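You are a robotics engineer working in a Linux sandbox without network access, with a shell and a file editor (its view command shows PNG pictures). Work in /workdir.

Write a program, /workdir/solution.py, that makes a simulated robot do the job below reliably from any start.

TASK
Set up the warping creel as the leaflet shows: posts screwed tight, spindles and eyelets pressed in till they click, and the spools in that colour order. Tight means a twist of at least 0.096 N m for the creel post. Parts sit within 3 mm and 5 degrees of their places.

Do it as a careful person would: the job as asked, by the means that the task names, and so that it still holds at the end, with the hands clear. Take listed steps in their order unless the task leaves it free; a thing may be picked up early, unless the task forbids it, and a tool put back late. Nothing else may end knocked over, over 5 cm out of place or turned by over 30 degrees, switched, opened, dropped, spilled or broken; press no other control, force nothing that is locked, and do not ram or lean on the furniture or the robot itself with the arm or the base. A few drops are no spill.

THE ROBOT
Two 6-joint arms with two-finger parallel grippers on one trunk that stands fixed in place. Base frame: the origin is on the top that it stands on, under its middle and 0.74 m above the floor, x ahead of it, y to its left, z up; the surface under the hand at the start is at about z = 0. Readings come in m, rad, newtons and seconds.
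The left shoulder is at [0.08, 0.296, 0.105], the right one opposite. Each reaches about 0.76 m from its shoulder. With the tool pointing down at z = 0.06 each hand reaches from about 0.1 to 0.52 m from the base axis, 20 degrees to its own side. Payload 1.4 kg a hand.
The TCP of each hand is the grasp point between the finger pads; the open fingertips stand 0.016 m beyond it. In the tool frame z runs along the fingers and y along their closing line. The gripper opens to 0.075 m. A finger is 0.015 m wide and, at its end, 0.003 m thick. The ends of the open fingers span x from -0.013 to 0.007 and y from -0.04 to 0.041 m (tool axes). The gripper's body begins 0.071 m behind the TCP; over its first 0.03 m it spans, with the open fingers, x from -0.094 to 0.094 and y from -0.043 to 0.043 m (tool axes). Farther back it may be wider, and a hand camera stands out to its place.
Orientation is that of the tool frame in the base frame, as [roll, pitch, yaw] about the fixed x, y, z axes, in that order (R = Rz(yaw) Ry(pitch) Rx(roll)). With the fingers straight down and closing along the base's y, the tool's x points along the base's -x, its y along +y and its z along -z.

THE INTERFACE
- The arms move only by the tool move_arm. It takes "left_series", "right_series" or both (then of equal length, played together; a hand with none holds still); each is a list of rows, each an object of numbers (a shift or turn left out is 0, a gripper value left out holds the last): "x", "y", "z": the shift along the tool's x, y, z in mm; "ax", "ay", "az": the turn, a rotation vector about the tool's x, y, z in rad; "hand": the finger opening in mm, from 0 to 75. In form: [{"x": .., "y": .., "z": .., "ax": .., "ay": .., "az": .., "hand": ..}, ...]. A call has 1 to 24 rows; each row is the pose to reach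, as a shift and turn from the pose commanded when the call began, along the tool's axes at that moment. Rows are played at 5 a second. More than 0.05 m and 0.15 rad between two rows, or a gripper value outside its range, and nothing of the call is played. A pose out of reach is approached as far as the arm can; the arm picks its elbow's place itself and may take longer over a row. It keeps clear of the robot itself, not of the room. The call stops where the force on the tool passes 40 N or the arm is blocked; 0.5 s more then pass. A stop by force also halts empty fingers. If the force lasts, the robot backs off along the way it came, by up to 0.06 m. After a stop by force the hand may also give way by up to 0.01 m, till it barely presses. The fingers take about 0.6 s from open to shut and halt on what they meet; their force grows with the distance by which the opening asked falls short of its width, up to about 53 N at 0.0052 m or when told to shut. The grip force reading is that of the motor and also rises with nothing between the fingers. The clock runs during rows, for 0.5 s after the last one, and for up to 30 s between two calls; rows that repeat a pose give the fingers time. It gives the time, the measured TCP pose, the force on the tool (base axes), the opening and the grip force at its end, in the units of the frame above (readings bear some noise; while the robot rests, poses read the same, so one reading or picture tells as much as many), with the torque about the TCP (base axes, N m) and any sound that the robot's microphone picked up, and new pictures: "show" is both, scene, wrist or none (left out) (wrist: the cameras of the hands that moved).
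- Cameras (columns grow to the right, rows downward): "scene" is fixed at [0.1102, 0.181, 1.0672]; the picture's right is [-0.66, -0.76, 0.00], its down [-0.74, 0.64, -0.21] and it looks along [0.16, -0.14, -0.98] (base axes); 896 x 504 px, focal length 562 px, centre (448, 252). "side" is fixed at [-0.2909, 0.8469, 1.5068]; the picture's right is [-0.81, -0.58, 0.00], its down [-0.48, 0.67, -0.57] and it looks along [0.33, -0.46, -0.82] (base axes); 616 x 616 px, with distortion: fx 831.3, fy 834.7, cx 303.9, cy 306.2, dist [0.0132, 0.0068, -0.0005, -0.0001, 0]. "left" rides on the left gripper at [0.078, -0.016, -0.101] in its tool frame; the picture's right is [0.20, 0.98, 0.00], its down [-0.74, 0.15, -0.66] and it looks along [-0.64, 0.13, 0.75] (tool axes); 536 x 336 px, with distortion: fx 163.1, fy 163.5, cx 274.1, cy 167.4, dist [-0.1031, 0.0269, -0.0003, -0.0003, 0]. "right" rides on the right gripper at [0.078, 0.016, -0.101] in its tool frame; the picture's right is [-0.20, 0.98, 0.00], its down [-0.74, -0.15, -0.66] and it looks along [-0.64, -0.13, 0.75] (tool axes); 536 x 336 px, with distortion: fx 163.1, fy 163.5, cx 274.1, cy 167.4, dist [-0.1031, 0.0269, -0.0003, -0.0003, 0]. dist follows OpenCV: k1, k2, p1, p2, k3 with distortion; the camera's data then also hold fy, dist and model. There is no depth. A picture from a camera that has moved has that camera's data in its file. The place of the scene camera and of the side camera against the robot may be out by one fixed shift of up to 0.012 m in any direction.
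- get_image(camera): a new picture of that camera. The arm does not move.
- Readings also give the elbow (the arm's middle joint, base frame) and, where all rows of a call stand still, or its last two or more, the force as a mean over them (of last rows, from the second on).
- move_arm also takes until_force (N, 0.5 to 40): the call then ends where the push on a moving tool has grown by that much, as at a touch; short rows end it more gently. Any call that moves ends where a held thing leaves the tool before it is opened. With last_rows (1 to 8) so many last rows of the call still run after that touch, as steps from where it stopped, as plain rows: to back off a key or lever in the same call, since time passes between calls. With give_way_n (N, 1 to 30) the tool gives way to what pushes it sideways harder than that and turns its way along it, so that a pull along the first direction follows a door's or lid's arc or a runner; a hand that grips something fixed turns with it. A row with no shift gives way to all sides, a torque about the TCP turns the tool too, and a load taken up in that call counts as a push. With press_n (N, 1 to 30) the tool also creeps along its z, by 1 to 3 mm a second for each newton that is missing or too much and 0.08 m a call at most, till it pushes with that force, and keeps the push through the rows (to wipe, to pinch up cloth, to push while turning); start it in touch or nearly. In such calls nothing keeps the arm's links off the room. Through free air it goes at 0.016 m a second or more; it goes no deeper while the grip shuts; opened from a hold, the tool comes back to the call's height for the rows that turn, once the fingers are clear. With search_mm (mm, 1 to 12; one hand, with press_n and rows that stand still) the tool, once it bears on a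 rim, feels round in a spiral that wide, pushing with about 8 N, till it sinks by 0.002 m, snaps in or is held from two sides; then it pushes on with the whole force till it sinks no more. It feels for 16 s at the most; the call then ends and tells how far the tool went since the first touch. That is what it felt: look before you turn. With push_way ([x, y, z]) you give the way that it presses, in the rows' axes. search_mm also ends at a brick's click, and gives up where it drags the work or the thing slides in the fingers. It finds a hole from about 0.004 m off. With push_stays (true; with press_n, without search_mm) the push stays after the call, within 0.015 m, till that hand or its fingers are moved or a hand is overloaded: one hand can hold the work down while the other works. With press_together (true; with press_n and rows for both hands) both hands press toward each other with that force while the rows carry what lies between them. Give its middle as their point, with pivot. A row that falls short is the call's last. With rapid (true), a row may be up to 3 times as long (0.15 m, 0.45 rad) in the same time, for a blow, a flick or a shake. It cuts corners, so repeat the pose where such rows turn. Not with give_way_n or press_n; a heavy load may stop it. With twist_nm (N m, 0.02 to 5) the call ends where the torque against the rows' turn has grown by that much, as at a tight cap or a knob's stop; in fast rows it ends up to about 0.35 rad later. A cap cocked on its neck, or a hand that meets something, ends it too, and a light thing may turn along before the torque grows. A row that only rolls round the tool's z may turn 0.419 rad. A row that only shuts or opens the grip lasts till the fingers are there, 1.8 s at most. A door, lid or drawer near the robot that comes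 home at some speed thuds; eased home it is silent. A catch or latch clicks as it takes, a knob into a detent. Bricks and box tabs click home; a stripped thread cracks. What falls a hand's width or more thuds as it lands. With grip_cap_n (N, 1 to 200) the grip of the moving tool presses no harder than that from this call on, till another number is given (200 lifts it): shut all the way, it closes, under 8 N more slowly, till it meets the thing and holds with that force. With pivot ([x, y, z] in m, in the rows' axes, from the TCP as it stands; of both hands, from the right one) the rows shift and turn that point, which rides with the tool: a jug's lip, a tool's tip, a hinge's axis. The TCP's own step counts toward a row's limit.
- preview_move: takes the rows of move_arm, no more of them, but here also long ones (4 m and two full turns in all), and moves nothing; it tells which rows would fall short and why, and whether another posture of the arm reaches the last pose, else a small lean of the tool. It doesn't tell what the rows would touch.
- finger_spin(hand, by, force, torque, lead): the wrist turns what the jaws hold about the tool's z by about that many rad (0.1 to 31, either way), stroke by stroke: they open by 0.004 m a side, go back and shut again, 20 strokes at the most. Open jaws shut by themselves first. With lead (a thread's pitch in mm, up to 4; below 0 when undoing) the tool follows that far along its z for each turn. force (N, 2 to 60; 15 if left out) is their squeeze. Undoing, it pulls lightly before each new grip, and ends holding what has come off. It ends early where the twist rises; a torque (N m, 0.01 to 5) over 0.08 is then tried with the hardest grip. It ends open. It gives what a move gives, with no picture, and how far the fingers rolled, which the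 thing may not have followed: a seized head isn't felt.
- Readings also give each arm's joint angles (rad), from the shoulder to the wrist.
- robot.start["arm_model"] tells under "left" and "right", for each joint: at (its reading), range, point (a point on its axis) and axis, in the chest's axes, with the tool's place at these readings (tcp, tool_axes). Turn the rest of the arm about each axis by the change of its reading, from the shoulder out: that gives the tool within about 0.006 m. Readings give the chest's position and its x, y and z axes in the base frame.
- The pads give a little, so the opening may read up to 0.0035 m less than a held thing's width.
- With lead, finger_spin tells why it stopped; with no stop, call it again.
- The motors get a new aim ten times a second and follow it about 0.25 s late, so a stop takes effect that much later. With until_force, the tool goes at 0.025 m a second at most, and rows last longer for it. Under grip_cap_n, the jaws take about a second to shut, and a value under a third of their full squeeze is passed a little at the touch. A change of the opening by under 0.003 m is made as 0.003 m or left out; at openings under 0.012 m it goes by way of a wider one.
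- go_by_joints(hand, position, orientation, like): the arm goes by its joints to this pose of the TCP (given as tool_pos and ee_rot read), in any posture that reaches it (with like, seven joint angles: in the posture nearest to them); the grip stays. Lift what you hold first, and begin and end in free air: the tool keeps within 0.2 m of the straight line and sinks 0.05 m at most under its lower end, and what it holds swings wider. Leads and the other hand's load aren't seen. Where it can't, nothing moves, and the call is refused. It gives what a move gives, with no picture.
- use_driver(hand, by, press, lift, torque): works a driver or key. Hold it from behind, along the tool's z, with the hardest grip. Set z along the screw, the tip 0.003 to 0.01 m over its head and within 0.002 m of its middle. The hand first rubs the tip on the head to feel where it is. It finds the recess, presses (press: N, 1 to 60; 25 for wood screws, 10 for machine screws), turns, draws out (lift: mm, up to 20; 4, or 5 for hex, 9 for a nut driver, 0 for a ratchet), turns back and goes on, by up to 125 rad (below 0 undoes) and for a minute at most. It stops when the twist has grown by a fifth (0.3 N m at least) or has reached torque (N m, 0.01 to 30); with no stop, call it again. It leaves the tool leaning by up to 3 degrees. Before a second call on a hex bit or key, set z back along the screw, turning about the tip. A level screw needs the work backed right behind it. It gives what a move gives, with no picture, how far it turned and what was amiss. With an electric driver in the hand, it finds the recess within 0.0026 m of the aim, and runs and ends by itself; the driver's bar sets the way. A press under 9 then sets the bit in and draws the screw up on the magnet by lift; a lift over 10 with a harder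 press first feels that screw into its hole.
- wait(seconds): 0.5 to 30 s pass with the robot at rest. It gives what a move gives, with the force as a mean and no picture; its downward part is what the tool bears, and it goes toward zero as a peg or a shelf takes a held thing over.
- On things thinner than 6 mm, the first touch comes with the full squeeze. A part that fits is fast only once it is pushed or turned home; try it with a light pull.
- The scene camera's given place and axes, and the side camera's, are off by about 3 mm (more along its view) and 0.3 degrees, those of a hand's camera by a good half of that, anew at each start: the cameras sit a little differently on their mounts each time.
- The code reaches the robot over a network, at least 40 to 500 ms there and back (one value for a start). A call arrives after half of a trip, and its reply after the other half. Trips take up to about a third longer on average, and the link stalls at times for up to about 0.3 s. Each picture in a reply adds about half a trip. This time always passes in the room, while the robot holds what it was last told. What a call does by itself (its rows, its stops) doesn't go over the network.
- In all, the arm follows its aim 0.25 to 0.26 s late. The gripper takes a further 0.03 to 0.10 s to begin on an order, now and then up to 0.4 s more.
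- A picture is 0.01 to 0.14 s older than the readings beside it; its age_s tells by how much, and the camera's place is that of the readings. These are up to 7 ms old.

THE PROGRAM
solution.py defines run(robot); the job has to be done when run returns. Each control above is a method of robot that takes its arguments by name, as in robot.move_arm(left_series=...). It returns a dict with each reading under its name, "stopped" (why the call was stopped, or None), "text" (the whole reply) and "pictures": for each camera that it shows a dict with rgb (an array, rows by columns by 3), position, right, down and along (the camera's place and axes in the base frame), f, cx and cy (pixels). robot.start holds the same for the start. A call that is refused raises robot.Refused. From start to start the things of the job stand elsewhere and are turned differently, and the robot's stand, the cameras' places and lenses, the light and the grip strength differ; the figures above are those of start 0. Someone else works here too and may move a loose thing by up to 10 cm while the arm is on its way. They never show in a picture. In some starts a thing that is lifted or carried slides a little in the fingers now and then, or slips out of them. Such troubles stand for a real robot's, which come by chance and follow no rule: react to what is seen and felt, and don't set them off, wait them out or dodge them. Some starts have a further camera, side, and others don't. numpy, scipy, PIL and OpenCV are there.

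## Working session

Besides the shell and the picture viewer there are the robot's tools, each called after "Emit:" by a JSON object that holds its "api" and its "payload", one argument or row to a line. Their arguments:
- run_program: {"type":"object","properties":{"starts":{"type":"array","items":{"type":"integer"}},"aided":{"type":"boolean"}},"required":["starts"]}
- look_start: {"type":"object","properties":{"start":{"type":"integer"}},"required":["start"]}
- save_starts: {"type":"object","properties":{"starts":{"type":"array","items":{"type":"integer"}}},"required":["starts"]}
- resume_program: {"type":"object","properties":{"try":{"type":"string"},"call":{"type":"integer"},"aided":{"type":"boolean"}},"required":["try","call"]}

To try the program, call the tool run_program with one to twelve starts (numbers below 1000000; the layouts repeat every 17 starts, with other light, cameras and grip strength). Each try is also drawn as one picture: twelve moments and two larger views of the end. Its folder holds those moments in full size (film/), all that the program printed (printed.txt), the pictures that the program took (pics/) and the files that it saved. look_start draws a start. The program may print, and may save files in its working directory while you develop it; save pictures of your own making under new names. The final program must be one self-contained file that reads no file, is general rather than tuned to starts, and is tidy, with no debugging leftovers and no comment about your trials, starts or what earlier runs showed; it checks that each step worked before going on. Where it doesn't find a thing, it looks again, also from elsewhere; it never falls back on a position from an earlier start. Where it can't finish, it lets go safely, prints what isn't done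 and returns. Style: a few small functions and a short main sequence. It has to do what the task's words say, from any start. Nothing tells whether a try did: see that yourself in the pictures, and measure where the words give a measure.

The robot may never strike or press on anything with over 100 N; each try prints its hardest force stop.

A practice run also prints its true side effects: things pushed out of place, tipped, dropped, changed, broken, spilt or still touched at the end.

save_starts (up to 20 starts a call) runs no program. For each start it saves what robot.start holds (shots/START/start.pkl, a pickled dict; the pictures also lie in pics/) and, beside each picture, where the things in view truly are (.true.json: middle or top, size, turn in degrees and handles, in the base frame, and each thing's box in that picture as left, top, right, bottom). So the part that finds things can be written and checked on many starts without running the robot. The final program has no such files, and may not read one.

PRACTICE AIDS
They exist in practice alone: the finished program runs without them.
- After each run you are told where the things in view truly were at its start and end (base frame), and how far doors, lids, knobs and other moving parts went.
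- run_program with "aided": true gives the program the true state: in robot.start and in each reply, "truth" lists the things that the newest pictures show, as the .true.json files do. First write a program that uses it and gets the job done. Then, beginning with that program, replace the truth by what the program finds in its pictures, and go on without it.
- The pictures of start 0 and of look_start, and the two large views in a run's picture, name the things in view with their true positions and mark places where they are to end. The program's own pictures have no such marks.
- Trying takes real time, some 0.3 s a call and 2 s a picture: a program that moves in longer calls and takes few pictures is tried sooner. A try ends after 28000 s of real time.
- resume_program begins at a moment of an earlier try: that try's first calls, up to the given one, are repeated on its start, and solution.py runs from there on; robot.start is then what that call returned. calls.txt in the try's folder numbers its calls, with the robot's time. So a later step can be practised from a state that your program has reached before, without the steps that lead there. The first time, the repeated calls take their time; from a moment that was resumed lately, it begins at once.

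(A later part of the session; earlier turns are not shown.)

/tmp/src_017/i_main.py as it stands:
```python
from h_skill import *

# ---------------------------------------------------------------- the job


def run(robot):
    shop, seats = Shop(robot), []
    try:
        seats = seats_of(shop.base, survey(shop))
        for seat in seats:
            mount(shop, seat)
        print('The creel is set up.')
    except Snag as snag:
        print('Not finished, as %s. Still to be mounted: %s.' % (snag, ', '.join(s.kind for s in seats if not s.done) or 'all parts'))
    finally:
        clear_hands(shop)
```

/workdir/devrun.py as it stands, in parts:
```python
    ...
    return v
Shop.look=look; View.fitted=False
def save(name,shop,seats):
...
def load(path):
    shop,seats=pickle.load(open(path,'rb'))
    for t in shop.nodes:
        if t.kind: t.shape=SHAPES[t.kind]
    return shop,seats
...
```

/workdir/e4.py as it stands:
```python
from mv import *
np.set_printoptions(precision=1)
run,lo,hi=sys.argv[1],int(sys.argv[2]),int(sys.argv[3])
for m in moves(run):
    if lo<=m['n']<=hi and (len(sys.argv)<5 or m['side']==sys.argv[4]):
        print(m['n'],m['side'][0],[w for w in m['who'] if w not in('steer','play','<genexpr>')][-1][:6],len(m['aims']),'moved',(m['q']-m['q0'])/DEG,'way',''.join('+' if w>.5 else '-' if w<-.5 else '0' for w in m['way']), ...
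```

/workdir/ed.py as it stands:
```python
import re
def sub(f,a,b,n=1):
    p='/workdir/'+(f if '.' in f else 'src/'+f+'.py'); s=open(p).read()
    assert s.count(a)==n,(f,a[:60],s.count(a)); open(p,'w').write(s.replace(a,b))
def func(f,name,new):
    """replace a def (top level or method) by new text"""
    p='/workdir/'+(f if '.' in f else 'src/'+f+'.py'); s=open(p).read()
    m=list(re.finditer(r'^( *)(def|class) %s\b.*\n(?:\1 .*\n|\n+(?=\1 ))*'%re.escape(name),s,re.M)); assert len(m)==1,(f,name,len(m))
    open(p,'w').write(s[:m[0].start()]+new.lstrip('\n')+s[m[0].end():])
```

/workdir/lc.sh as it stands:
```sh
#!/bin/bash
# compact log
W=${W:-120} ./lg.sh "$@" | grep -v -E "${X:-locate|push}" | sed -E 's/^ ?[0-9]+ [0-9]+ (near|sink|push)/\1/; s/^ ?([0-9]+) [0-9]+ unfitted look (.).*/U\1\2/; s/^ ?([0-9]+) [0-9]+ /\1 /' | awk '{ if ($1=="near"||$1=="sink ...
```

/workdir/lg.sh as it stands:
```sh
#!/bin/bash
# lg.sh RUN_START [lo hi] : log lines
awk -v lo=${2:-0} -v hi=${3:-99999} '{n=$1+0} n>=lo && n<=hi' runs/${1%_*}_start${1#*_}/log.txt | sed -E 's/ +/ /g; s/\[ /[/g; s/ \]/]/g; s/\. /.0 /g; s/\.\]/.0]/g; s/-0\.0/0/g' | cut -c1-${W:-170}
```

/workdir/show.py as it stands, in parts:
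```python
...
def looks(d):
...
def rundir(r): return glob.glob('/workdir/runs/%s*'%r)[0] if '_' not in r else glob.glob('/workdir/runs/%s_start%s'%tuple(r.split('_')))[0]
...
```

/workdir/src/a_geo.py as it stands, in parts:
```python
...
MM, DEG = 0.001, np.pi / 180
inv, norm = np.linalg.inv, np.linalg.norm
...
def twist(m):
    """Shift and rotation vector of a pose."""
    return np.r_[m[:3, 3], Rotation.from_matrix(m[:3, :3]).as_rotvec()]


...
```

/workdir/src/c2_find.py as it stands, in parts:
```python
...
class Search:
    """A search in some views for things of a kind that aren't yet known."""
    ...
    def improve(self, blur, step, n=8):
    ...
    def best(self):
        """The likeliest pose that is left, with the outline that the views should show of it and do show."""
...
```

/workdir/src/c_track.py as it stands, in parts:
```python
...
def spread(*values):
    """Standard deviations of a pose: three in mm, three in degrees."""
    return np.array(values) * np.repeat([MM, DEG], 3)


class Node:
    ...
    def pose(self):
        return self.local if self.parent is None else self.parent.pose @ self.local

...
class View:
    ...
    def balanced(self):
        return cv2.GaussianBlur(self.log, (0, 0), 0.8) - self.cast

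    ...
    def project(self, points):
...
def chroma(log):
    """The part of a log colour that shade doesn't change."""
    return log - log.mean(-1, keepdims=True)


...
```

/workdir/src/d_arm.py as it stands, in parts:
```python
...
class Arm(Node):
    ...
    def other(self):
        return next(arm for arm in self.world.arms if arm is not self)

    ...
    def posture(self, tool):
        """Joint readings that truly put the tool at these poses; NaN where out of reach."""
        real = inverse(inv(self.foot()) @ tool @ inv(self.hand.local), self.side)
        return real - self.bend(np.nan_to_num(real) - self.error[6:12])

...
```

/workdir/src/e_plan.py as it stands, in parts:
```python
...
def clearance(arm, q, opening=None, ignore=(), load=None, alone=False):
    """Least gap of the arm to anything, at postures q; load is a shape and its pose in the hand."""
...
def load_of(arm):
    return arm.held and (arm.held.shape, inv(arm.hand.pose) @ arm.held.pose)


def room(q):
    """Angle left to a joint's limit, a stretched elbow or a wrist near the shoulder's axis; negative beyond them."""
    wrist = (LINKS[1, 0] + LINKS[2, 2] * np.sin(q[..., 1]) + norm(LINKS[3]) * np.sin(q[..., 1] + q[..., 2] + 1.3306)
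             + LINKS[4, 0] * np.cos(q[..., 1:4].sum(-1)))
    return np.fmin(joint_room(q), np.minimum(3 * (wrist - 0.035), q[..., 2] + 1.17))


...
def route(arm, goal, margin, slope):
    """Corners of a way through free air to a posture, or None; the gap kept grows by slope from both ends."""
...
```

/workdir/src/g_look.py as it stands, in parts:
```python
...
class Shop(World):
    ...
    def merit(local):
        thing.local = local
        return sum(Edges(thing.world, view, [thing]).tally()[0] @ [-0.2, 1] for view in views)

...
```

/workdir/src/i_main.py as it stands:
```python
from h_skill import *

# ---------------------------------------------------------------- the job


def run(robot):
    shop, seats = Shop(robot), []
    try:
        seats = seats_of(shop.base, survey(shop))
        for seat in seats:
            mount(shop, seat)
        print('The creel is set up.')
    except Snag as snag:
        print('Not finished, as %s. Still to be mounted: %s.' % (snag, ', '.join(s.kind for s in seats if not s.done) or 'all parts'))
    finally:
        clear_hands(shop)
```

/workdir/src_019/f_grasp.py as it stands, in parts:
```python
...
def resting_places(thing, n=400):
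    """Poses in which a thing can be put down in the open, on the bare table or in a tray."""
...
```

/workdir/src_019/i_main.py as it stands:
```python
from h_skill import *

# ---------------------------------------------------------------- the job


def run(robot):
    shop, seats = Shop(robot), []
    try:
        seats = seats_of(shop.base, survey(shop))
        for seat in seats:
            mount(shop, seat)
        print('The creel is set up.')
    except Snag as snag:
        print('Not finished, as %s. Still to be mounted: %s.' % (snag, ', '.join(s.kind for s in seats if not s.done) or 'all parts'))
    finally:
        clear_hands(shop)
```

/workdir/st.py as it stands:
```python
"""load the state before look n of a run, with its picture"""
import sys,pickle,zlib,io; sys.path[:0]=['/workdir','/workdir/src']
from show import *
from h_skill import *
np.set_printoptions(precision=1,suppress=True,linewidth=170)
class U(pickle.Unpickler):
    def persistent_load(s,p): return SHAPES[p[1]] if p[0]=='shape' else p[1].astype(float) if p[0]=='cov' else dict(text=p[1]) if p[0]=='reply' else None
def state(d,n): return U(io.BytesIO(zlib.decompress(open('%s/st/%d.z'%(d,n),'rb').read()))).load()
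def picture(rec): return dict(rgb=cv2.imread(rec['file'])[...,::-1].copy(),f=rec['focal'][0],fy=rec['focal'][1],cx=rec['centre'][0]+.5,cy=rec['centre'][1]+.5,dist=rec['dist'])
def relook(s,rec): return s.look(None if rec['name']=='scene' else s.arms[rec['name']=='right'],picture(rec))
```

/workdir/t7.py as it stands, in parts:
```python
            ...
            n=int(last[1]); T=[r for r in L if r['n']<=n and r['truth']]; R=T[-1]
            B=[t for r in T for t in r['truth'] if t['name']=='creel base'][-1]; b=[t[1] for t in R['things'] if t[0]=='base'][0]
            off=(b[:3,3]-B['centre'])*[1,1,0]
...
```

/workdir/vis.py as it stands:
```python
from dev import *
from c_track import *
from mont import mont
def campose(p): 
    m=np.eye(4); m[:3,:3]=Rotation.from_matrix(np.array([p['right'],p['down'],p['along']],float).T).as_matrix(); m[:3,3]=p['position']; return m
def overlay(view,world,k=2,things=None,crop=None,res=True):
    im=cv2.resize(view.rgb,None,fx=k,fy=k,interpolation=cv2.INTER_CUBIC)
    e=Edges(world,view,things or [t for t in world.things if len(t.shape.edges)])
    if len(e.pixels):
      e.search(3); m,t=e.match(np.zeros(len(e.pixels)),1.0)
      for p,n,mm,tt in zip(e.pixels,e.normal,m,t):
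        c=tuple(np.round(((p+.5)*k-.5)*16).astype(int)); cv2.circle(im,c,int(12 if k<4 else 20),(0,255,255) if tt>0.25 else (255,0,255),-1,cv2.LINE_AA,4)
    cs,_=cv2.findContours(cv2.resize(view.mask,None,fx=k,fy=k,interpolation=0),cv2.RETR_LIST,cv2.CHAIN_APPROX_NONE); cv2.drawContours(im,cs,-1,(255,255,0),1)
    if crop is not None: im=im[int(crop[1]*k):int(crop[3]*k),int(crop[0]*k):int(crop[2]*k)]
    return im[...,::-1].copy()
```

```bash
cd /workdir; export OMP_NUM_THREADS=1; python t7.py spindle 022_52 022_59 022_51 | cut -c1-170 | head -44; X='push|near|sink|seen|slide|locate|hover' C=220 ./lc.sh 022_52 372 440 | head -30;  X='push|near|sink|seen|slide|locate|hover' C=220 ./lc.sh 022_59 365 440 | head -22
```

```text
022_52  232 [438 357  12] [ 1.  -0.1  0.2] 13 0.35 | err [1 0 1] tilt 95 yaw -58.0 | left merit 14.0
022_52  277 [102 448  12] [ 1.   0.1 -0.1] 15 0.38 | err [1 1 1] tilt 96 yaw 98.0 | left merit 13.7
022_52  328 [316 648  16] [-1. -0. -0.] 25 0.37 | err [0 1 0] tilt 87 yaw 49.0 | left merit 15.4
022_52  375 [220 615  25] [-1.  -0.   0.1] 24 0.34 | err [-187  104    6] tilt 95 yaw -44.0 | left merit 10.7
022_52  381 [220 615  26] [-1.  -0.   0.1] 24 0.34 | err [-187  105    7] tilt 95 yaw -44.0 | SNAG the fingers missed the spindle
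022_52  387 [215 612  19] [-1.   0.  -0.1] 28 0.41 | err [-192  101    0] tilt 95 yaw -44.0 | left merit 6.7
022_52  392 [215 610  19] [-1.   0.  -0.1] 28 0.41 | err [-192  100    0] tilt 95 yaw -44.0 | SNAG the fingers missed the spindle
022_52  398 [215 612  20] [-1.   0.  -0.1] 26 0.38 | err [-192  101    1] tilt 95 yaw -45.0 | left merit 6.6
022_52  409 [215 612  20] [-1.   0.  -0.1] 26 0.38 | err [-192  101    2] tilt 95 yaw -45.0 | SNAG the fingers missed the spindle
022_52  416 [214 620  25] [1.  0.  0.1] 20 0.33 | err [-193  109    6] tilt 95 yaw -45.0 | left merit 13.7
022_52  422 [214 618  26] [1.  0.  0.1] 20 0.33 | err [-193  107    7] tilt 95 yaw -45.0 | SNAG the fingers missed the spindle
022_52  428 [212 616  20] [-1.   0.  -0.1] 26 0.40 | err [-197  108    1] tilt 95 yaw -45.0 | left merit 9.0
022_52  434 [213 612  20] [-1.   0.  -0.1] 26 0.40 | err [-196  105    1] tilt 95 yaw -45.0 | SNAG the fingers missed the spindle
022_52  454 [409 512  19] [-0.3 -1.  -0.1] 38 0.52 | err [0 4 0] tilt 95 yaw -45.0 | left merit 13.7
022_59  250 [179 269  16] [0. 0. 1.] 25 0.44 | err [-1  0 -1] tilt 86 yaw -139.0 | right merit 15.0
022_59  303 [426 489  15] [ 0.9 -0.4  0. ] 58 0.78 | err [-1  1 -1] tilt 87 yaw 63.0 | left merit 11.8 rest
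022_59  321 [295 594  10] [-0.7  0.7 -0.1] 54 0.77 | err [ 1  1 -1] tilt 95 yaw -129.0 | left merit 14.8
022_59  365 [331 229  11] [-1.  -0.1 -0.1] 51 0.72 | err [1 0 0] tilt 95 yaw -81.0 | left merit 9.8
022_59  379 [312 359  66] [0. 0. 1.] 26 0.45 | err [-1 -1 -1] tilt 0 yaw -90.0 | left merit 16.8
022_59  423 [331 229  11] [-1.  -0.1  0. ] 45 0.58 | err [1 0 0] tilt 95 yaw -81.0 | left merit 8.9
022_59  442 [456 170  10] [-0.6 -0.8 -0.1] 60 0.76 | err [ 1  0 -1] tilt 95 yaw -28.0 | left merit 14.2
022_51  251 [197 226  11] [-1.   0.1 -0.1] 58 0.77 | err [1 0 0] tilt 95 yaw -96.0 | left merit 12.9
022_51  263 [505 374  20] [ 1.   0.  -0.2] 42 0.60 | err [-1  0  1] tilt 95 yaw -67.0 | left merit 11.6 rest
022_51  281 [332 542   9] [-0.6  0.8 -0.1] 57 0.73 | err [ 0  0 -2] tilt 95 yaw 60.0 | left merit 14.3
022_51  327 [168 311  20] [-0.9  0.   0.3] 24 0.36 | err [17  2  9] tilt 96 yaw 86.0 | left merit 8.9 rest
022_51  333 [149 363  31] [-0.9  0.   0.3] 24 0.36 | err [ 3  1 20] tilt 96 yaw 86.0 | SNAG the fingers missed the spindle
022_51  344 [197 226  11] [-1.  0. -0.] 54 0.71 | err [0 0 0] tilt 95 yaw -96.0 | left merit 11.5 rest
022_51  362 [162 134  10] [ 0.4  0.9 -0.1] 53 0.71 | err [ 0  0 -1] tilt 95 yaw 151.0 | left merit 14.9
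022_51  407 [176 319  20] [-1.   0.2 -0.2] 26 0.40 | err [27 -2  8] tilt 96 yaw 77.0 | left merit 3.4 rest
022_51  418 [172 318  23] [-1.   0.2 -0.2] 26 0.40 | err [23 -2 11] tilt 96 yaw 77.0 | SNAG the fingers do not get round the spindle
022_51  422 [169 364  20] [-0.9  0.1 -0.3] 25 0.35 | err [23  2  9] tilt 96 yaw 86.0 | left merit 10.6
022_51  436 [170 362  20] [-1.  -0.  -0.2] 24 0.37 | err [24  1  9] tilt 96 yaw 86.0 | left merit 10.8 rest
022_51  458 [120 539  11] [-1.   0.3 -0.1] 61 0.81 | err [0 1 0] tilt 95 yaw 72.0 | left merit 14.4
022_51  514 [170 311  25] [-0.9  0.1 -0.3] 23 0.34 | err [26  0 14] tilt 96 yaw 80.0 | SNAG the spindle cannot be grasped
022_51  518 [171 308  20] [-1.   0.2 -0.3] 24 0.36 | err [28 -3  9] tilt 96 yaw 80.0 | left merit 1.7 rest
022_51  526 [170 308  18] [-1.   0.2 -0.3] 24 0.36 | err [27 -3  7] tilt 96 yaw 80.0 | SNAG the fingers missed the spindle
022_51  597 [284 447  29] [ 1.  -0.1  0.2] 14 0.48 | err [146 134  18] tilt 96 yaw 81.0 | SNAG no spindle can be made out
022_51  633 [140 310  28] [-0.9 -0.   0.4] 27 0.35 | err [ 2 -3 17] tilt 96 yaw 81.0 | SNAG the spindle cannot be grasped
022_51  662 [140 309  30] [-0.9  0.   0.4] 25 0.33 | err [ 2 -4 19] tilt 96 yaw 81.0 | SNAG the spindle cannot be grasped
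022_51  666 [141 313  29] [-0.9  0.1  0.4] 36 0.47 | err [ 3  0 18] tilt 96 yaw 81.0 | SNAG the spindle cannot be grasped

375 spindle [220.1 614.7 24.8] left merit 10.7 [-11.8 0.0 69.0 0.0 100.0 0.0] 
380 reached [-0.8 1.9 0.1] [0.1 -0.1 2.4]
381 gripped 0.0 [1.7 2.5 -0.6 -0.1 -0.1 0.3]
381 SNAG the fingers missed the spindle
387 spindle [215.1 611.6 19.3] left merit 6.7 [-11.8 0.0 36.1 0.0 110.0 0.0] 
391 reached [0 1.4 2.8] [-1.7 7.6 1.1]
392 gripped 0.0 [-1.4 0.3 -1.6 0.3 -0.4 0.3]
392 SNAG the fingers missed the spindle
398 spindle [215.2 611.9 20.0] left merit 6.6 [9.2 0.0 42.6 0 -115.0 0] 
402 reached [-2.6 3.3 3.9] [-1.4 7.4 3.8]
405 reached [-2.3 1.6 3.8] [-2.8 8.9 5.4]
408 reached [0 -1.5 1.1] [-1.4 1.4 1.4]
409 gripped 0.0 [1.7 1.2 -1.2 0.4 0 0]
409 SNAG the fingers missed the spindle
416 spindle [214.2 619.6 25.4] left merit 13.7 [-11.8 0.0 71.1 0.0 110.0 0.0] 
420 rescued [('base', array([38.6, 8.8]), array([36.9, 17.6])), ('spindle', array([39.0 , 9.1]), array([38.9, 9.9])
421 reached [0.8 0.2 0.4] [0.1 0.4 2.0]
422 gripped 0.0 [1.4 -0.4 -0.9 0.3 0.1 -0.1]
422 SNAG the fingers missed the spindle
428 spindle [212.2 615.9 20.3] left merit 9.0 [-11.8 0.0 36.1 0.0 110.0 0.0] 
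433 reached [0.7 -0.2 0.6] [0.7 -0.2 2.3]
434 gripped 0.0 [0.0 -0.8 -3.0 0.3 0.1 0.2]
434 SNAG the fingers missed the spindle


365 spindle [331.0 229.1 11.2] left merit 9.8 [8.5 0.0 43.3 0 -120.0 0] 
369 reached [-3.0 0.7 2.8] [-5.9 2.9 9.2]
372 !! ['stopped in row 7 (left hand): the force on the tool passed its limit at 40 N (the readings are from after 
372 SNAG the hand stopped short of the spindle
379 spindle [312.4 358.6 65.7] left merit 16.8 [-2.3 0.0 43.2 0 -175.0 0] 
383 reached [0.1 -0.6 0.5] [-0.2 0.3 2.1]
384 gripped 10.7 [-0.8 0.4 -0.3 0.1 -0.1 -0.1]
401 down [-0.6 -0.7 4.1] [1.4 -0.9 3.3]
405 seated [-0.1 0.1 -0.1 -0.2 0.4 0.0] 2
414 press left lean 13 [0.0 8.9 6.2 2.7 0.3 -0.1]
416 !! ['heard: snap']
419 CHECKPOINT 4 cpu 122
423 spindle [331.1 229.2 10.9] left merit 8.9 [10.3 0.0 55.9 0 -105.0 0] 
427 reached [-0.5 0.6 1.9] [-1.0 3.1 6.3]
428 gripped 10.6 [0.3 -0.4 1.7 0.4 -0.3 0.2]
430 SNAG there is no way to the seat of the spindle
```

```bash
cd /workdir; sed -n 120,339p src/c_track.py
```

```text
                information = rows.T @ (rows * weight[:, None])
                after = np.linalg.solve(np.eye(len(moved)) + self.cov @ information, self.cov)
                step = after @ (rows.T @ (weight * miss) + information @ moved) - moved
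                self.shift(step)
                view.follow()
                moved = moved + step
        self.cov = (after + after.T) / 2
        return Edges(self, view, things).tally()

    def first_steps(self, view, things):
        """A few steps, drawn from the present doubt, that bring most edges near those in the view."""
        edges, (values, vectors) = Edges(self, view, things), np.linalg.eigh(self.cov)
        draws = np.random.default_rng(0).normal(size=(2500, len(values))) @ (1.4 * vectors * np.sqrt(np.maximum(values, 0))).T
        offsets = draws @ edges.jacobian(edges.points()).T
        doubt = np.sqrt(np.square(offsets).mean()) if offsets.size else 0
        if doubt < 2.5:
            return []
        edges.search(int(min(3 * doubt, 45)), 8)
        merit = np.array([edges.match(row, 0.3 * doubt)[1] @ edges.share for row in offsets])
        steps = []
        for _ in range(4):
            steps.append(draws[merit.argmax()])
            merit[np.square(offsets - offsets[merit.argmax()]).mean(1) < (0.4 * doubt) ** 2] = 0
        return steps

    def attempt(self, view, things):
        """The tally of the best fit that some first steps lead to, and the state that it would leave."""
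        before, steps, tries = self.state(), self.first_steps(view, things), []
        for step in [np.zeros(len(self.cov))] + steps:
            tries.append((self.descend(view, things, step, (6, 3, 1.5, 0.7) if steps else (3, 1.5, 0.7)), self.state()))
            self.restore(before)
        view.follow()
        return max(tries, key=lambda one: one[0].sum(0) @ [-0.2, 1])

    def fit(self, view, things, suspect=None):
        """Bring the model into line with a view, if it can be; gives for each thing its outline expected and shown.

        Things that the view doesn't show where they should be are given to suspect, which may add doubt for a second try."""
        before = self.state()
        tally, after = self.attempt(view, things)
        astray = tally @ [-0.3, 1] < -2
        if suspect and any([suspect(thing) for thing in itertools.compress(things, astray)]):
            second = self.attempt(view, things)
            if (second[0] - tally).sum(0) @ [-0.2, 1] > 5 and (second[0][astray] @ [-0.35, 1]).max() > 4.5:
                log('   rescued', [(t.kind, a, b) for t, a, b in zip(things, tally, second[0]) if a @ [-0.3, 1] < -2])
                tally, after = second
        view.fitted = np.maximum(tally @ [-0.3, 1], -2).sum() > 3
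        self.restore(after if view.fitted else before)
        view.follow()
        return dict(zip(things, tally))


class View:
    """One picture, taken by the camera at a node."""

    def __init__(self, picture, camera, mask=None):
        self.rgb, self.camera = picture['rgb'], camera
        self.log = np.log(self.rgb.astype(np.float32) + 12)
        self.focal = np.array([picture['f'], picture.get('fy', picture['f'])])
        self.centre = np.array([picture['cx'], picture['cy']]) - 0.5
        self.dist = np.array(picture.get('dist', np.zeros(5)), float)
        self.mask = np.zeros(self.rgb.shape[:2], np.uint8) if mask is None else mask
        self.pose = camera.pose

    def follow(self):
        if self.camera:
            self.pose = self.camera.pose
        return self

    @cached_property
    def cast(self):
        """The colour of the light, judged by the green table."""
        green = self.log[..., 1] > np.maximum(self.log[..., 0], self.log[..., 2]) + 0.03
        green = cv2.erode((green & (self.mask == 0)).astype(np.uint8), np.ones((9, 9))) > 0
        return np.median(self.log[green], 0) - LEVELS[COLOUR['table']] if green.sum() > 200 else np.zeros(3, np.float32)

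    def balanced(self):
        return cv2.GaussianBlur(self.log, (0, 0), 0.8) - self.cast

    def table(self):
        """The pixels that show bare table."""
        like = norm(chroma(self.balanced()) - TINTS[COLOUR['table']], axis=2) < 0.1
        return cv2.erode((like & (self.mask == 0)).astype(np.uint8), np.ones((3, 3)))

    def hide(self, balls):
        """Mask what these balls cover."""
        size = balls[:, 3] / norm(balls[:, :3] - self.pose[:3, 3], axis=1) * self.focal[0] * 1.05 + 2.5
        for pixel, radius in zip(self.project(balls[:, :3]), size):
            if np.abs(pixel).max() < 2000:
                cv2.circle(self.mask, tuple(np.rint(pixel).astype(int)), int(radius + 0.5), 1, -1)

    def project(self, points):
        local = (points - self.pose[:3, 3]) @ self.pose[:3, :3]
        depth = np.maximum(local[..., 2], 0.25 * norm(local, axis=-1) + 1e-9)
        x, y = local[..., 0] / depth, local[..., 1] / depth
        k1, k2, p1, p2, k3 = self.dist
        r = x * x + y * y
        gain = 1 + r * (k1 + r * (k2 + r * k3))
        pixels = np.stack([x * gain + 2 * p1 * x * y + p2 * (r + 2 * x * x),
                           y * gain + p1 * (r + 2 * y * y) + 2 * p2 * x * y], -1) * self.focal + self.centre
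        return np.where((local[..., 2] < depth)[..., None], -1e4, pixels)

    def rays(self, pixels):
        flat = ((pixels - self.centre) / self.focal).reshape(-1, 2)
        if flat.size:
            flat = cv2.undistortPointsIter(flat[:, None], np.eye(3), self.dist, None, None, (cv2.TERM_CRITERIA_COUNT, 25, 0))[:, 0]
        return unit(np.c_[flat, np.ones(len(flat))]) @ self.pose[:3, :3].T

    def sample(self, image, pixels, mode=cv2.INTER_LINEAR):
        out = np.zeros(pixels.shape[:-1] + image.shape[2:], image.dtype)
        if out.size:
            maps = pixels.astype(np.float32).reshape(len(pixels), -1, 2)
            out.flat = cv2.remap(image, maps[..., 0], maps[..., 1], mode, borderMode=cv2.BORDER_REPLICATE)
        return out

    def shows(self, pixels, border=3):
        size = np.array(self.rgb.shape[1::-1])
        inside = ((pixels >= border) & (pixels < size - border)).all(-1)
        column, row = np.moveaxis(np.clip(np.rint(pixels), 0, size - 1).astype(int), -1, 0)
        return inside & (self.mask[row, column] == 0)


def chroma(log):
    """The part of a log colour that shade doesn't change."""
    return log - log.mean(-1, keepdims=True)


LEVELS = np.log(np.array(list(PALETTE.values()), np.float32) + 12)
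TINTS = chroma(LEVELS)


class Edges:
    """The edge points of some things that a view should show, and the edges that it does show near them."""

    def __init__(self, world, view, things):
        self.world, self.view, self.things = world, view, things
        eye, rows, owner = view.pose[:3, 3], [], []
        for i, thing in enumerate(things):
            m = thing.pose
            local = thing.shape.edges_from(apply(inv(m), eye))
            rows.append(np.c_[local[:, :3], apply(m, local[:, :3]), local[:, 3:6] @ m[:3, :3].T, local[:, 12]])
            owner += [i] * len(local)
        rows, owner = np.vstack(rows), np.array(owner, int)
        pixels = view.project(rows[:, 3:6])
        along = view.project(rows[:, 3:6] + MM * rows[:, 6:9]) - pixels
        keep = view.shows(pixels) & (norm(along, axis=1) > 0.08) & (norm(along, axis=1) < 9)
        sight = rows[keep, 3:6] - eye
        keep[keep] = world.cast(eye, unit(sight), 0.4 * MM)[0] > norm(sight, axis=1) - 0.2 * MM
        self.local, self.owner, self.pixels = rows[keep, :3], owner[keep], pixels[keep]
        self.normal = unit(along[keep]) @ [[0, 1], [-1, 0]]
        self.mark = rows[keep, 9].astype(int)
        self.outward = np.sign(((view.project(rows[keep, 3:6] + MM * np.cross(rows[keep, 6:9], Z)) - self.pixels)
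                                * self.normal).sum(1))
        spacing = np.array([thing.shape.spacing for thing in things])[self.owner]
        self.length = norm(along[keep], axis=1) * spacing / MM
        self.share = np.clip(self.length / 6, 0.15, 1)

    def points(self):
        out = np.zeros_like(self.local)
        for i, thing in enumerate(self.things):
            out[self.owner == i] = apply(thing.pose, self.local[self.owner == i])
        return out

    def offsets(self, points):
        """How far across its edge each point now lies from where the search began, in pixels."""
        return ((self.view.project(points) - self.pixels) * self.normal).sum(1)

    def jacobian(self, points):
        slope = np.stack([self.offsets(points + 1e-5 * axis) for axis in (X, Y, Z)], 1)
        slope = (slope - self.offsets(points)[:, None]) / 1e-5
        rows = -self.world.jacobian(self.view.camera, points, slope)
        for i, thing in enumerate(self.things):
            mine = self.owner == i
            rows[mine] += self.world.jacobian(thing, points[mine], slope[mine])
        return rows

    def search(self, reach, count=5):
        """Keep the best few edges within reach of each point, rated by strength and by the colours on their sides."""
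        view, steps = self.view, np.arange(-reach - 2.5, reach + 2.6, 0.5)
        line = self.pixels[:, None] + steps[:, None] * self.normal[:, None]
        along = (self.normal @ [[0, 1], [-1, 0]])[:, None]
        profile = sum(view.sample(view.log, line + k * along) for k in (-0.8, 0, 0.8)) / 3
        value = np.exp(profile)
        strength = norm((value[:, 6:-4] - value[:, 4:-6]), axis=2)
        change = (profile[:, 8:-2] + profile[:, 10:] - profile[:, 2:-8] - profile[:, :-10]) / 2
        contrast = norm(profile[:, 7:-3] - profile[:, 3:-7], axis=2)
        rating = contrast ** 2 / (contrast ** 2 + 0.13 ** 2) * self.colour_match(change) * view.shows(line[:, 5:-5], 1)
        before, peak, after = strength[:, :-2], strength[:, 1:-1], strength[:, 2:]
        rating = np.where((peak > before) & (peak >= after), rating[:, 1:-1], 0)
        place = steps[6:-6] + 0.25 * (after - before) / np.maximum(2 * peak - before - after, 1e-6)
        best = np.argsort(-rating, 1)[:, :count]
        self.found, self.rating = np.take_along_axis(place, best, 1), np.take_along_axis(rating, best, 1)
        return self

    def colour_match(self, change):
        eye = self.view.pose[:3, 3]
        sides = [self.world.cast(eye, self.view.rays(self.pixels + k * self.normal))[1] for k in (-1.2, 1.2)]
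        for side, sign in zip(sides, (-1, 1)):
            inner = (self.mark >= 0) & (self.outward == -sign)
            side[inner] = self.mark[inner]
        wanted = TINTS[sides[1]] - TINTS[sides[0]]
        miss = norm(chroma(change) - wanted[:, None], axis=2) / (0.13 + 0.45 * norm(wanted, axis=1))[:, None]
        match = np.exp(-0.5 * miss ** 2)
        match[(sides[0] == COLOUR['unknown']) | (sides[1] == COLOUR['unknown'])] = 0.6
        hole = self.mark == COLOUR['hole']
        match[hole] = np.clip(change[hole].mean(2) * self.outward[hole, None] / 0.3, 0, 1)
        self.share = self.share * np.where((sides[0] == sides[1]) & ~hole, 0.5, 1)
        return match

    def match(self, offsets, width):
        """For each point the miss to its likeliest edge, and how far that edge is to be trusted."""
        miss = self.found - offsets[:, None]
        trust = self.rating / (1 + (miss / np.reshape(width, (-1, 1))) ** 2) ** 2
        best = trust.argmax(1)[:, None]
        return np.take_along_axis(miss, best, 1)[:, 0], np.take_along_axis(trust, best, 1)[:, 0]

    def tally(self):
        """For each thing the length of outline that the view should show, and how much of it it does show."""
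        trust = self.search(3).match(np.zeros(len(self.pixels)), 1.0)[1]
        return np.stack([np.bincount(self.owner, self.share * part, len(self.things)) for part in (1, trust)], 1)
```

```bash
cd /workdir; export OMP_NUM_THREADS=1; grep -E "^ 372" runs/022_start59/log.txt | cut -c1-400; python e4.py 022_59 366 373 2>&1 | cut -c1-200 | head -20; python show.py 022_59 368 371 426 429 -c 2
```

```text
 372  949    !! ['stopped in row 7 (left hand): the force on the tool passed its limit at 40 N (the readings are from after the stop); the commanded pose is now the measured one']
 372  949 SNAG the hand stopped short of the spindle
366 l grip 3 moved [-0.   0.   0.   0.  -0.3  0.1] way ++++-- strain [ 0.1  0.6  0.1  0.  -0.4 -0.5]
367 l travel 14 moved [-12.2 -49.6  58.9 -62.7  -6.   17.6] way --+--+ strain [-0.2 -0.3  0.7 -0.7 -0.2  0.1]
369 l move 7 moved [-1.9  9.1  0.7 -9.5 -1.  -1.8] way -++--- strain [-0.4  1.5  0.6 -1.9 -0.3 -0.1]
370 l move 4 moved [ 1.9 -9.3 -0.5  9.8  0.9  1.6] way +--+++ strain [ 0.4 -0.3 -0.6  0.1  0.8  0.5]
372 l move 7 moved [-1.6  9.1  0.7 -9.8 -0.7 -1.2] way -++--- strain [-0.6  2.5  0.2 -2.6 -0.6 -0.5]
373 l grip 3 moved [-0.1 -0.1 -0.  -0.1  0.5 -0.2] way -++--- strain [ 0.1  0.1  0.   0.1 -0.5  0.2]
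368 left True bas:31/88 spi:79/113 lab:9/14 rai:36/66 pos:42/68 spi:26/53 spi:26/62 spi:20/39 spi:16/33
371 left True bas:30/86 spi:81/114 lab:11/16 rai:35/68 pos:42/68 spi:26/53 spi:27/61 spi:21/37 spi:17/32
426 left True bas:49/104 spi:96/127 spo:7/14 lab:26/30 rai:70/96 pos:49/70 red:2/4 spi:28/54 spi:25/61 spi:19/38 spi:21/48
```

View /workdir/v/m.png

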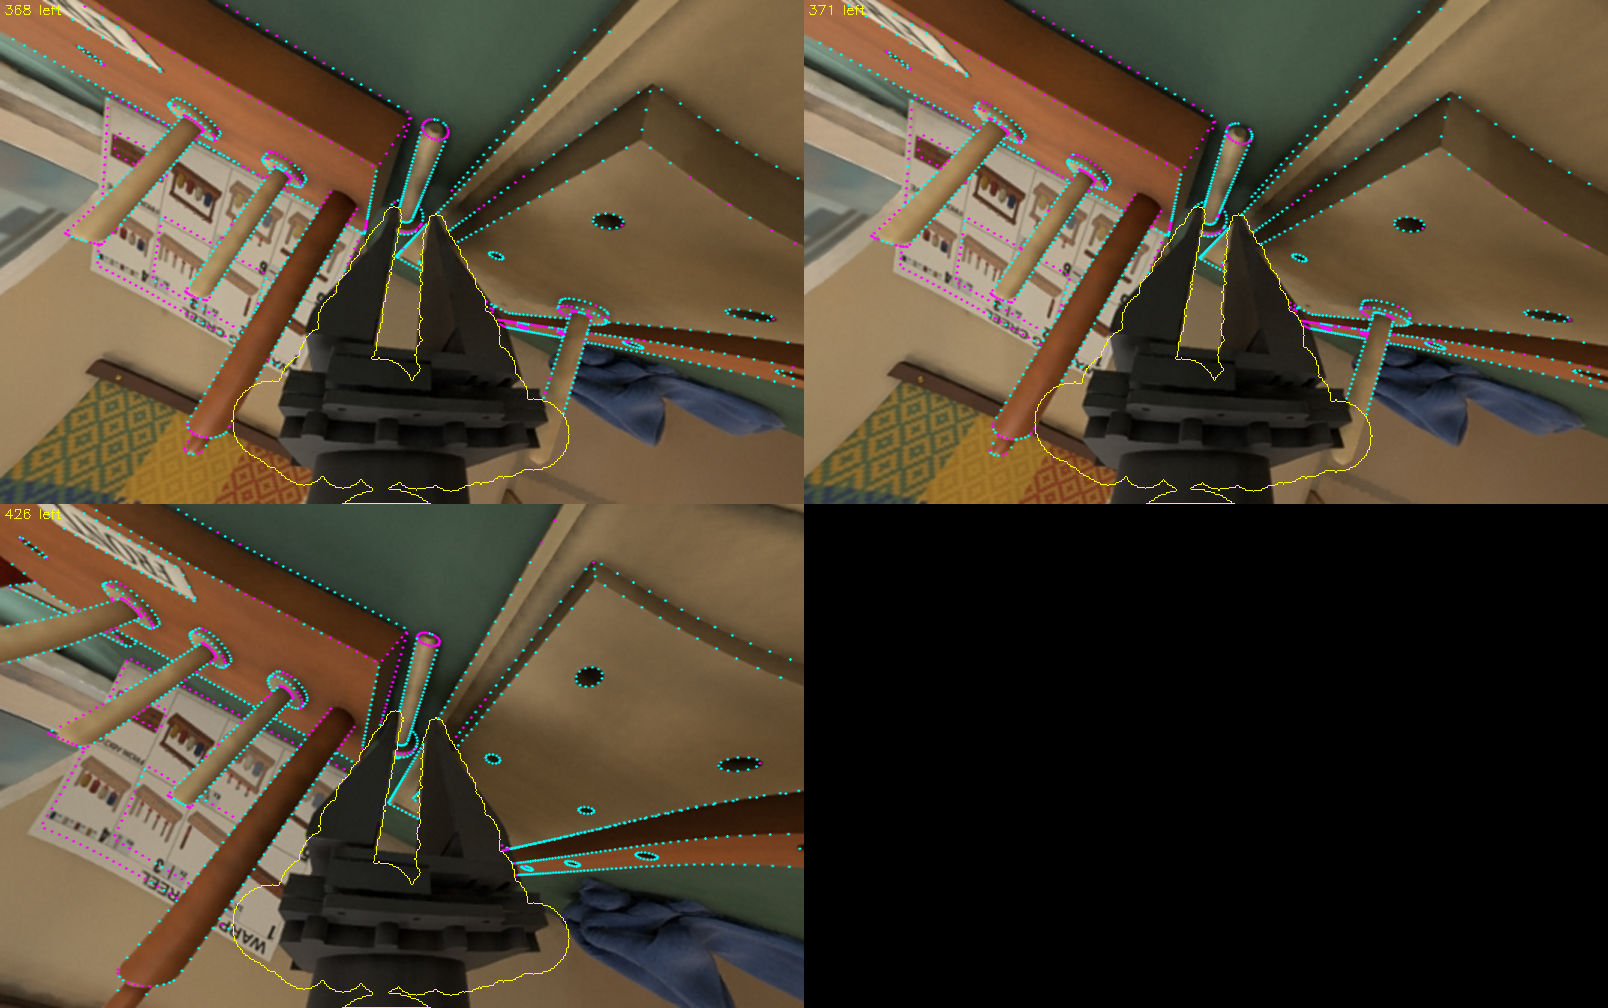

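```bash
cd /workdir; export OMP_NUM_THREADS=1; cat > t8.py <<'E'
from st import *
import time
d=rundir('022_55'); L=looks(d); s=state(d,5)
v0=relook(s,L[0]); v0.mask=np.unpackbits(L[0]['mask'])[:np.prod(L[0]['size'])].reshape(L[0]['size']); v=relook(s,L[1])
T=[t for t in L[1]['truth'] if t['name']=='creel base'][0]; print(T['centre'],T['yaw'])
S=Search(s,[v0,v],'base')
print(S.best())
pl=np.array([[*T['centre'][:2],(T['yaw']+90)*DEG,0,0]]); S.places=np.repeat(pl,20,0)
for blur,step in ((3,5),(3,3),(1.5,2),(.7,1),(.7,.5)):
    for _ in range(4): S.improve(blur,step*MM)
print(S.best())
c=S.clues[1]
px=v.project(np.array(T['centre'])+[0.02,0,.017]).astype(int); b=v.balanced()[px[1],px[0]]; print(v.rgb[px[1],px[0]],chroma(b)*100,TINTS[COLOUR['cherry']]*100,TINTS[COLOUR['birch']]*100,v.cast*100,c.likeness[px[1],px[0]])
cv2.imwrite('v/a.png',np.hstack([c.likeness*255,norm(c.field,axis=2)*255*(0.4+.6*c.table)]))
E
python t8.py; X='push|near|sink|seen|slide|locate|hover' C=220 ./lc.sh 022_53 1095 1500 | head -24
```

```text
1096 !! ['heard: snap']
1099 CHECKPOINT 12 cpu 279
1103 eyelet [237.3 178.5 8.7] left merit 14.3 [-8.8 0.0 13.8 0.0 145.0 0.0] 
1107 reached [0.5 -1.2 0.4] [-0.4 -0.1 1.9]
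1108 gripped 17.9 [0.1 -0.8 0.4 0.0 -0.1 -0.3]
1191 SNAG the eyelet does not go in
1193 SNAG there is no way to put the eyelet down
1193 SNAG there is no way to put the eyelet down
1193 SNAG there is no way to put the eyelet down
1193 SNAG there is no way to put the eyelet down
1193 SNAG there is no way to put the eyelet down
1193 Traceback (most recent call last):
1193 CHECKPOINT x cpu 299
1194 end cpu 299
Traceback (most recent call last):
  File "/workdir/t8.py", line 4, in <module>
    v0=relook(s,L[0]); v0.mask=np.unpackbits(L[0]['mask'])[:np.prod(L[0]['size'])].reshape(L[0]['size']); v=relook(s,L[1])
  File "/workdir/st.py", line 10, in relook
    def relook(s,rec): return s.look(None if rec['name']=='scene' else s.arms[rec['name']=='right'],picture(rec))
                              ~~~~~~^^^^^^^^^^^^^^^^^^^^^^^^^^^^^^^^^^^^^^^^^^^^^^^^^^^^^^^^^^^^^^^^^^^^^^^^^^^^^
  File "/workdir/src/g_look.py", line 63, in look
    if view.fitted:
       ^^^^^^^^^^^
AttributeError: 'View' object has no attribute 'fitted'
```

```bash
cd /workdir; export OMP_NUM_THREADS=1; PYTHONPATH=. python - <<'E'
from ed import *
sub('c_track',"        self.pose = camera.pose\n\n    def follow","        self.pose, self.fitted = camera.pose, False\n\n    def follow")
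E
sed -i 's/; View.fitted=False//' devrun.py; python t8.py; cat > t9.py <<'E'
from st import *
import time
s,seats=pickle.load(open(rundir('022_53')+'/ckx.pkl','rb'))
for t in s.nodes:
    if t.kind: t.shape=SHAPES[t.kind]
arm=next(a for a in s.arms if a.held); th=arm.held
print(arm.side,arm.q/DEG,room(arm.q),arm.hand.pose[:3,3]/MM,arm.hand.pose[:3,2],'clear',clearance(arm,arm.q[None],load=load_of(arm))/MM, twist(th.local)/spread(*[1]*6),arm.other.q/DEG)
places=resting_places(th); merit,turns=rate_at_rest(arm,th,th.grip,places,inv(th.local)[None],least=-2*MM)
print(len(places),np.isfinite(merit).sum())
order = np.argsort(5 * norm(places[:, :3, 3] - th.pose[:3, 3], axis=1) - merit[:, 0])[:min(np.isfinite(merit).sum(), 8)]
for m in places[order]@turns[order,0]:
    q=arm.posture(pose(Z*.02)@m@inv(th.local)); t=time.time()
    print(m[:3,3]/MM,q/DEG,clearance(arm,q[None],load=load_of(arm))/MM,route(arm,q,TRANSIT,.2) is not None,route(arm,q,TRANSIT/2,.06) is not None,time.time()-t)
E
sed -i 's/^from st import \*/from st import *\nfrom devrun import Rec\nimport a_geo; a_geo.log.out=print/' t9.py; cd /tmp && mkdir -p scratch && cd scratch && rm -rf src && PYTHONPATH=/workdir python /workdir/t9.py
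```

```text
Traceback (most recent call last):
  File "/workdir/t8.py", line 5, in <module>
    T=[t for t in L[1]['truth'] if t['name']=='creel base'][0]; print(T['centre'],T['yaw'])
      ~~~~~~~~~~~~~~~~~~~~~~~~~~~~~~~~~~~~~~~~~~~~~~~~~~~~~^^^
IndexError: list index out of range
Traceback (most recent call last):
  File "/workdir/t9.py", line 1, in <module>
    from st import *
  File "/workdir/st.py", line 3, in <module>
    from show import *
  File "/workdir/show.py", line 3, in <module>
    from c_track import *
  File "/workdir/src/c_track.py", line 1, in <module>
    from b_shape import *
  File "/workdir/src/b_shape.py", line 1, in <module>
    from a_geo import *
  File "/workdir/src/a_geo.py", line 5, in <module>
    import cv2
ModuleNotFoundError: No module named 'cv2'
```

```bash
cd /workdir; export OMP_NUM_THREADS=1; sed -i "s/^T=.*/T=dict(centre=[.29,.15,.017],yaw=-90)/" t8.py; python t8.py; cd /tmp/scratch; rm -rf src; PYTHONPATH=/workdir:$PYTHONPATH python /workdir/t9.py
```

```text
(array([[-0. , -1. ,  0. ,  0.3],
       [ 1. , -0. ,  0. ,  0.6],
       [ 0. ,  0. ,  1. ,  0. ],
       [ 0. ,  0. ,  0. ,  1. ]]), np.float64(69.0), np.float64(23.053196280915465))
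(array([[ 1. , -0. ,  0. ,  0.3],
       [ 0. ,  1. ,  0. ,  0.1],
       [ 0. ,  0. ,  1. ,  0. ],
       [ 0. ,  0. ,  0. ,  1. ]]), np.float64(72.0), np.float64(36.33583040201442))
[207 132  86] [ 32.9   1.1 -33.9] [ 50.8  -0.6 -50.2] [ 20.2   5.5 -25.7] [16.8  7.2  3.4] 0.5068713
left [-41.5   4.5 -20.9  83.8 -26.7 -46.4] 0.07300353063572684 [330.3 122.8 265. ] [ 0.6  0.1 -0.8] clear [31.1] [   3.1    0.1   18.2    0.  -144.3    0.1] [-57.6 -34.2  -0.4  80.6   0.2  -0.2]
386 0[ WARN:0@1.129] global loadsave.cpp:1063 imwrite_ Unsupported depth image for selected encoder is fallbacked to CV_8U.
```

```bash
cd /workdir; export OMP_NUM_THREADS=1; grep -h -E "^ +[0-9] +[0-9]+ +locate (base|spindle board|spool board)" runs/01[6-9]*/log.txt runs/02[0-2]*/log.txt | awk '{k=$4; if($5=="board")k=k$5; print k,$NF}' | sort | awk '{a[$1]=a[$1]" "$2} END{for(k in a)print k,a[k]}'; grep -n SHOULDER src/a_geo.py | head -2; python - <<'E'
from show import *
d=rundir('022_51'); L=looks(d); print([t for t in L[40]['truth'] if t['name']=='creel spindle'][:2]); print([t for r in L for t in r['truth'] or [] if t['name']=='guide eyelet'][:2])
E
```

```text
spoolboard  0.60 0.62 0.68 0.68 0.70 0.71 0.74 0.74 0.74 0.75 0.75 0.75 0.77 0.81 0.82 0.82
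base  0.33 0.68 0.69 0.69 0.70 0.71 0.72 0.72 0.73 0.75 0.76 0.76 0.77 0.78 0.78 0.79
spindleboard  0.70 0.72 0.75 0.75 0.76 0.77 0.78 0.79 0.79 0.79 0.79 0.81 0.82 0.82 0.83 0.86
59:SHOULDER = {'left': np.array([0.06, 0.3, 0.105]), 'right': np.array([0.06, -0.3, 0.105])}
70:    m, out = pose(SHOULDER[side]), []
[{'name': 'creel spindle', 'centre': [0.152, 0.308, 0.011], 'size': [0.028, 0.028, 0.11], 'yaw': 86.0, 'tilt': 96, 'foot_top_z': [-0.014, 0.037]}, {'name': 'creel spindle', 'centre': [0.508, 0.374, 0.019], 'size': [0.028, 0.028, 0.11], 'yaw': -67.0, 'tilt': 95, 'foot_top_z': [-0.002, 0.04]}]
[{'name': 'guide eyelet', 'centre': [0.217, -0.13, 0.01], 'size': [0.019, 0.019, 0.026], 'yaw': 179.0, 'tilt': 90, 'foot_top_z': [0.0, 0.019]}, {'name': 'guide eyelet', 'centre': [0.306, -0.354, 0.018], 'size': [0.019, 0.019, 0.026], 'yaw': 89.0, 'tilt': 91, 'foot_top_z': [0.008, 0.028]}]
```

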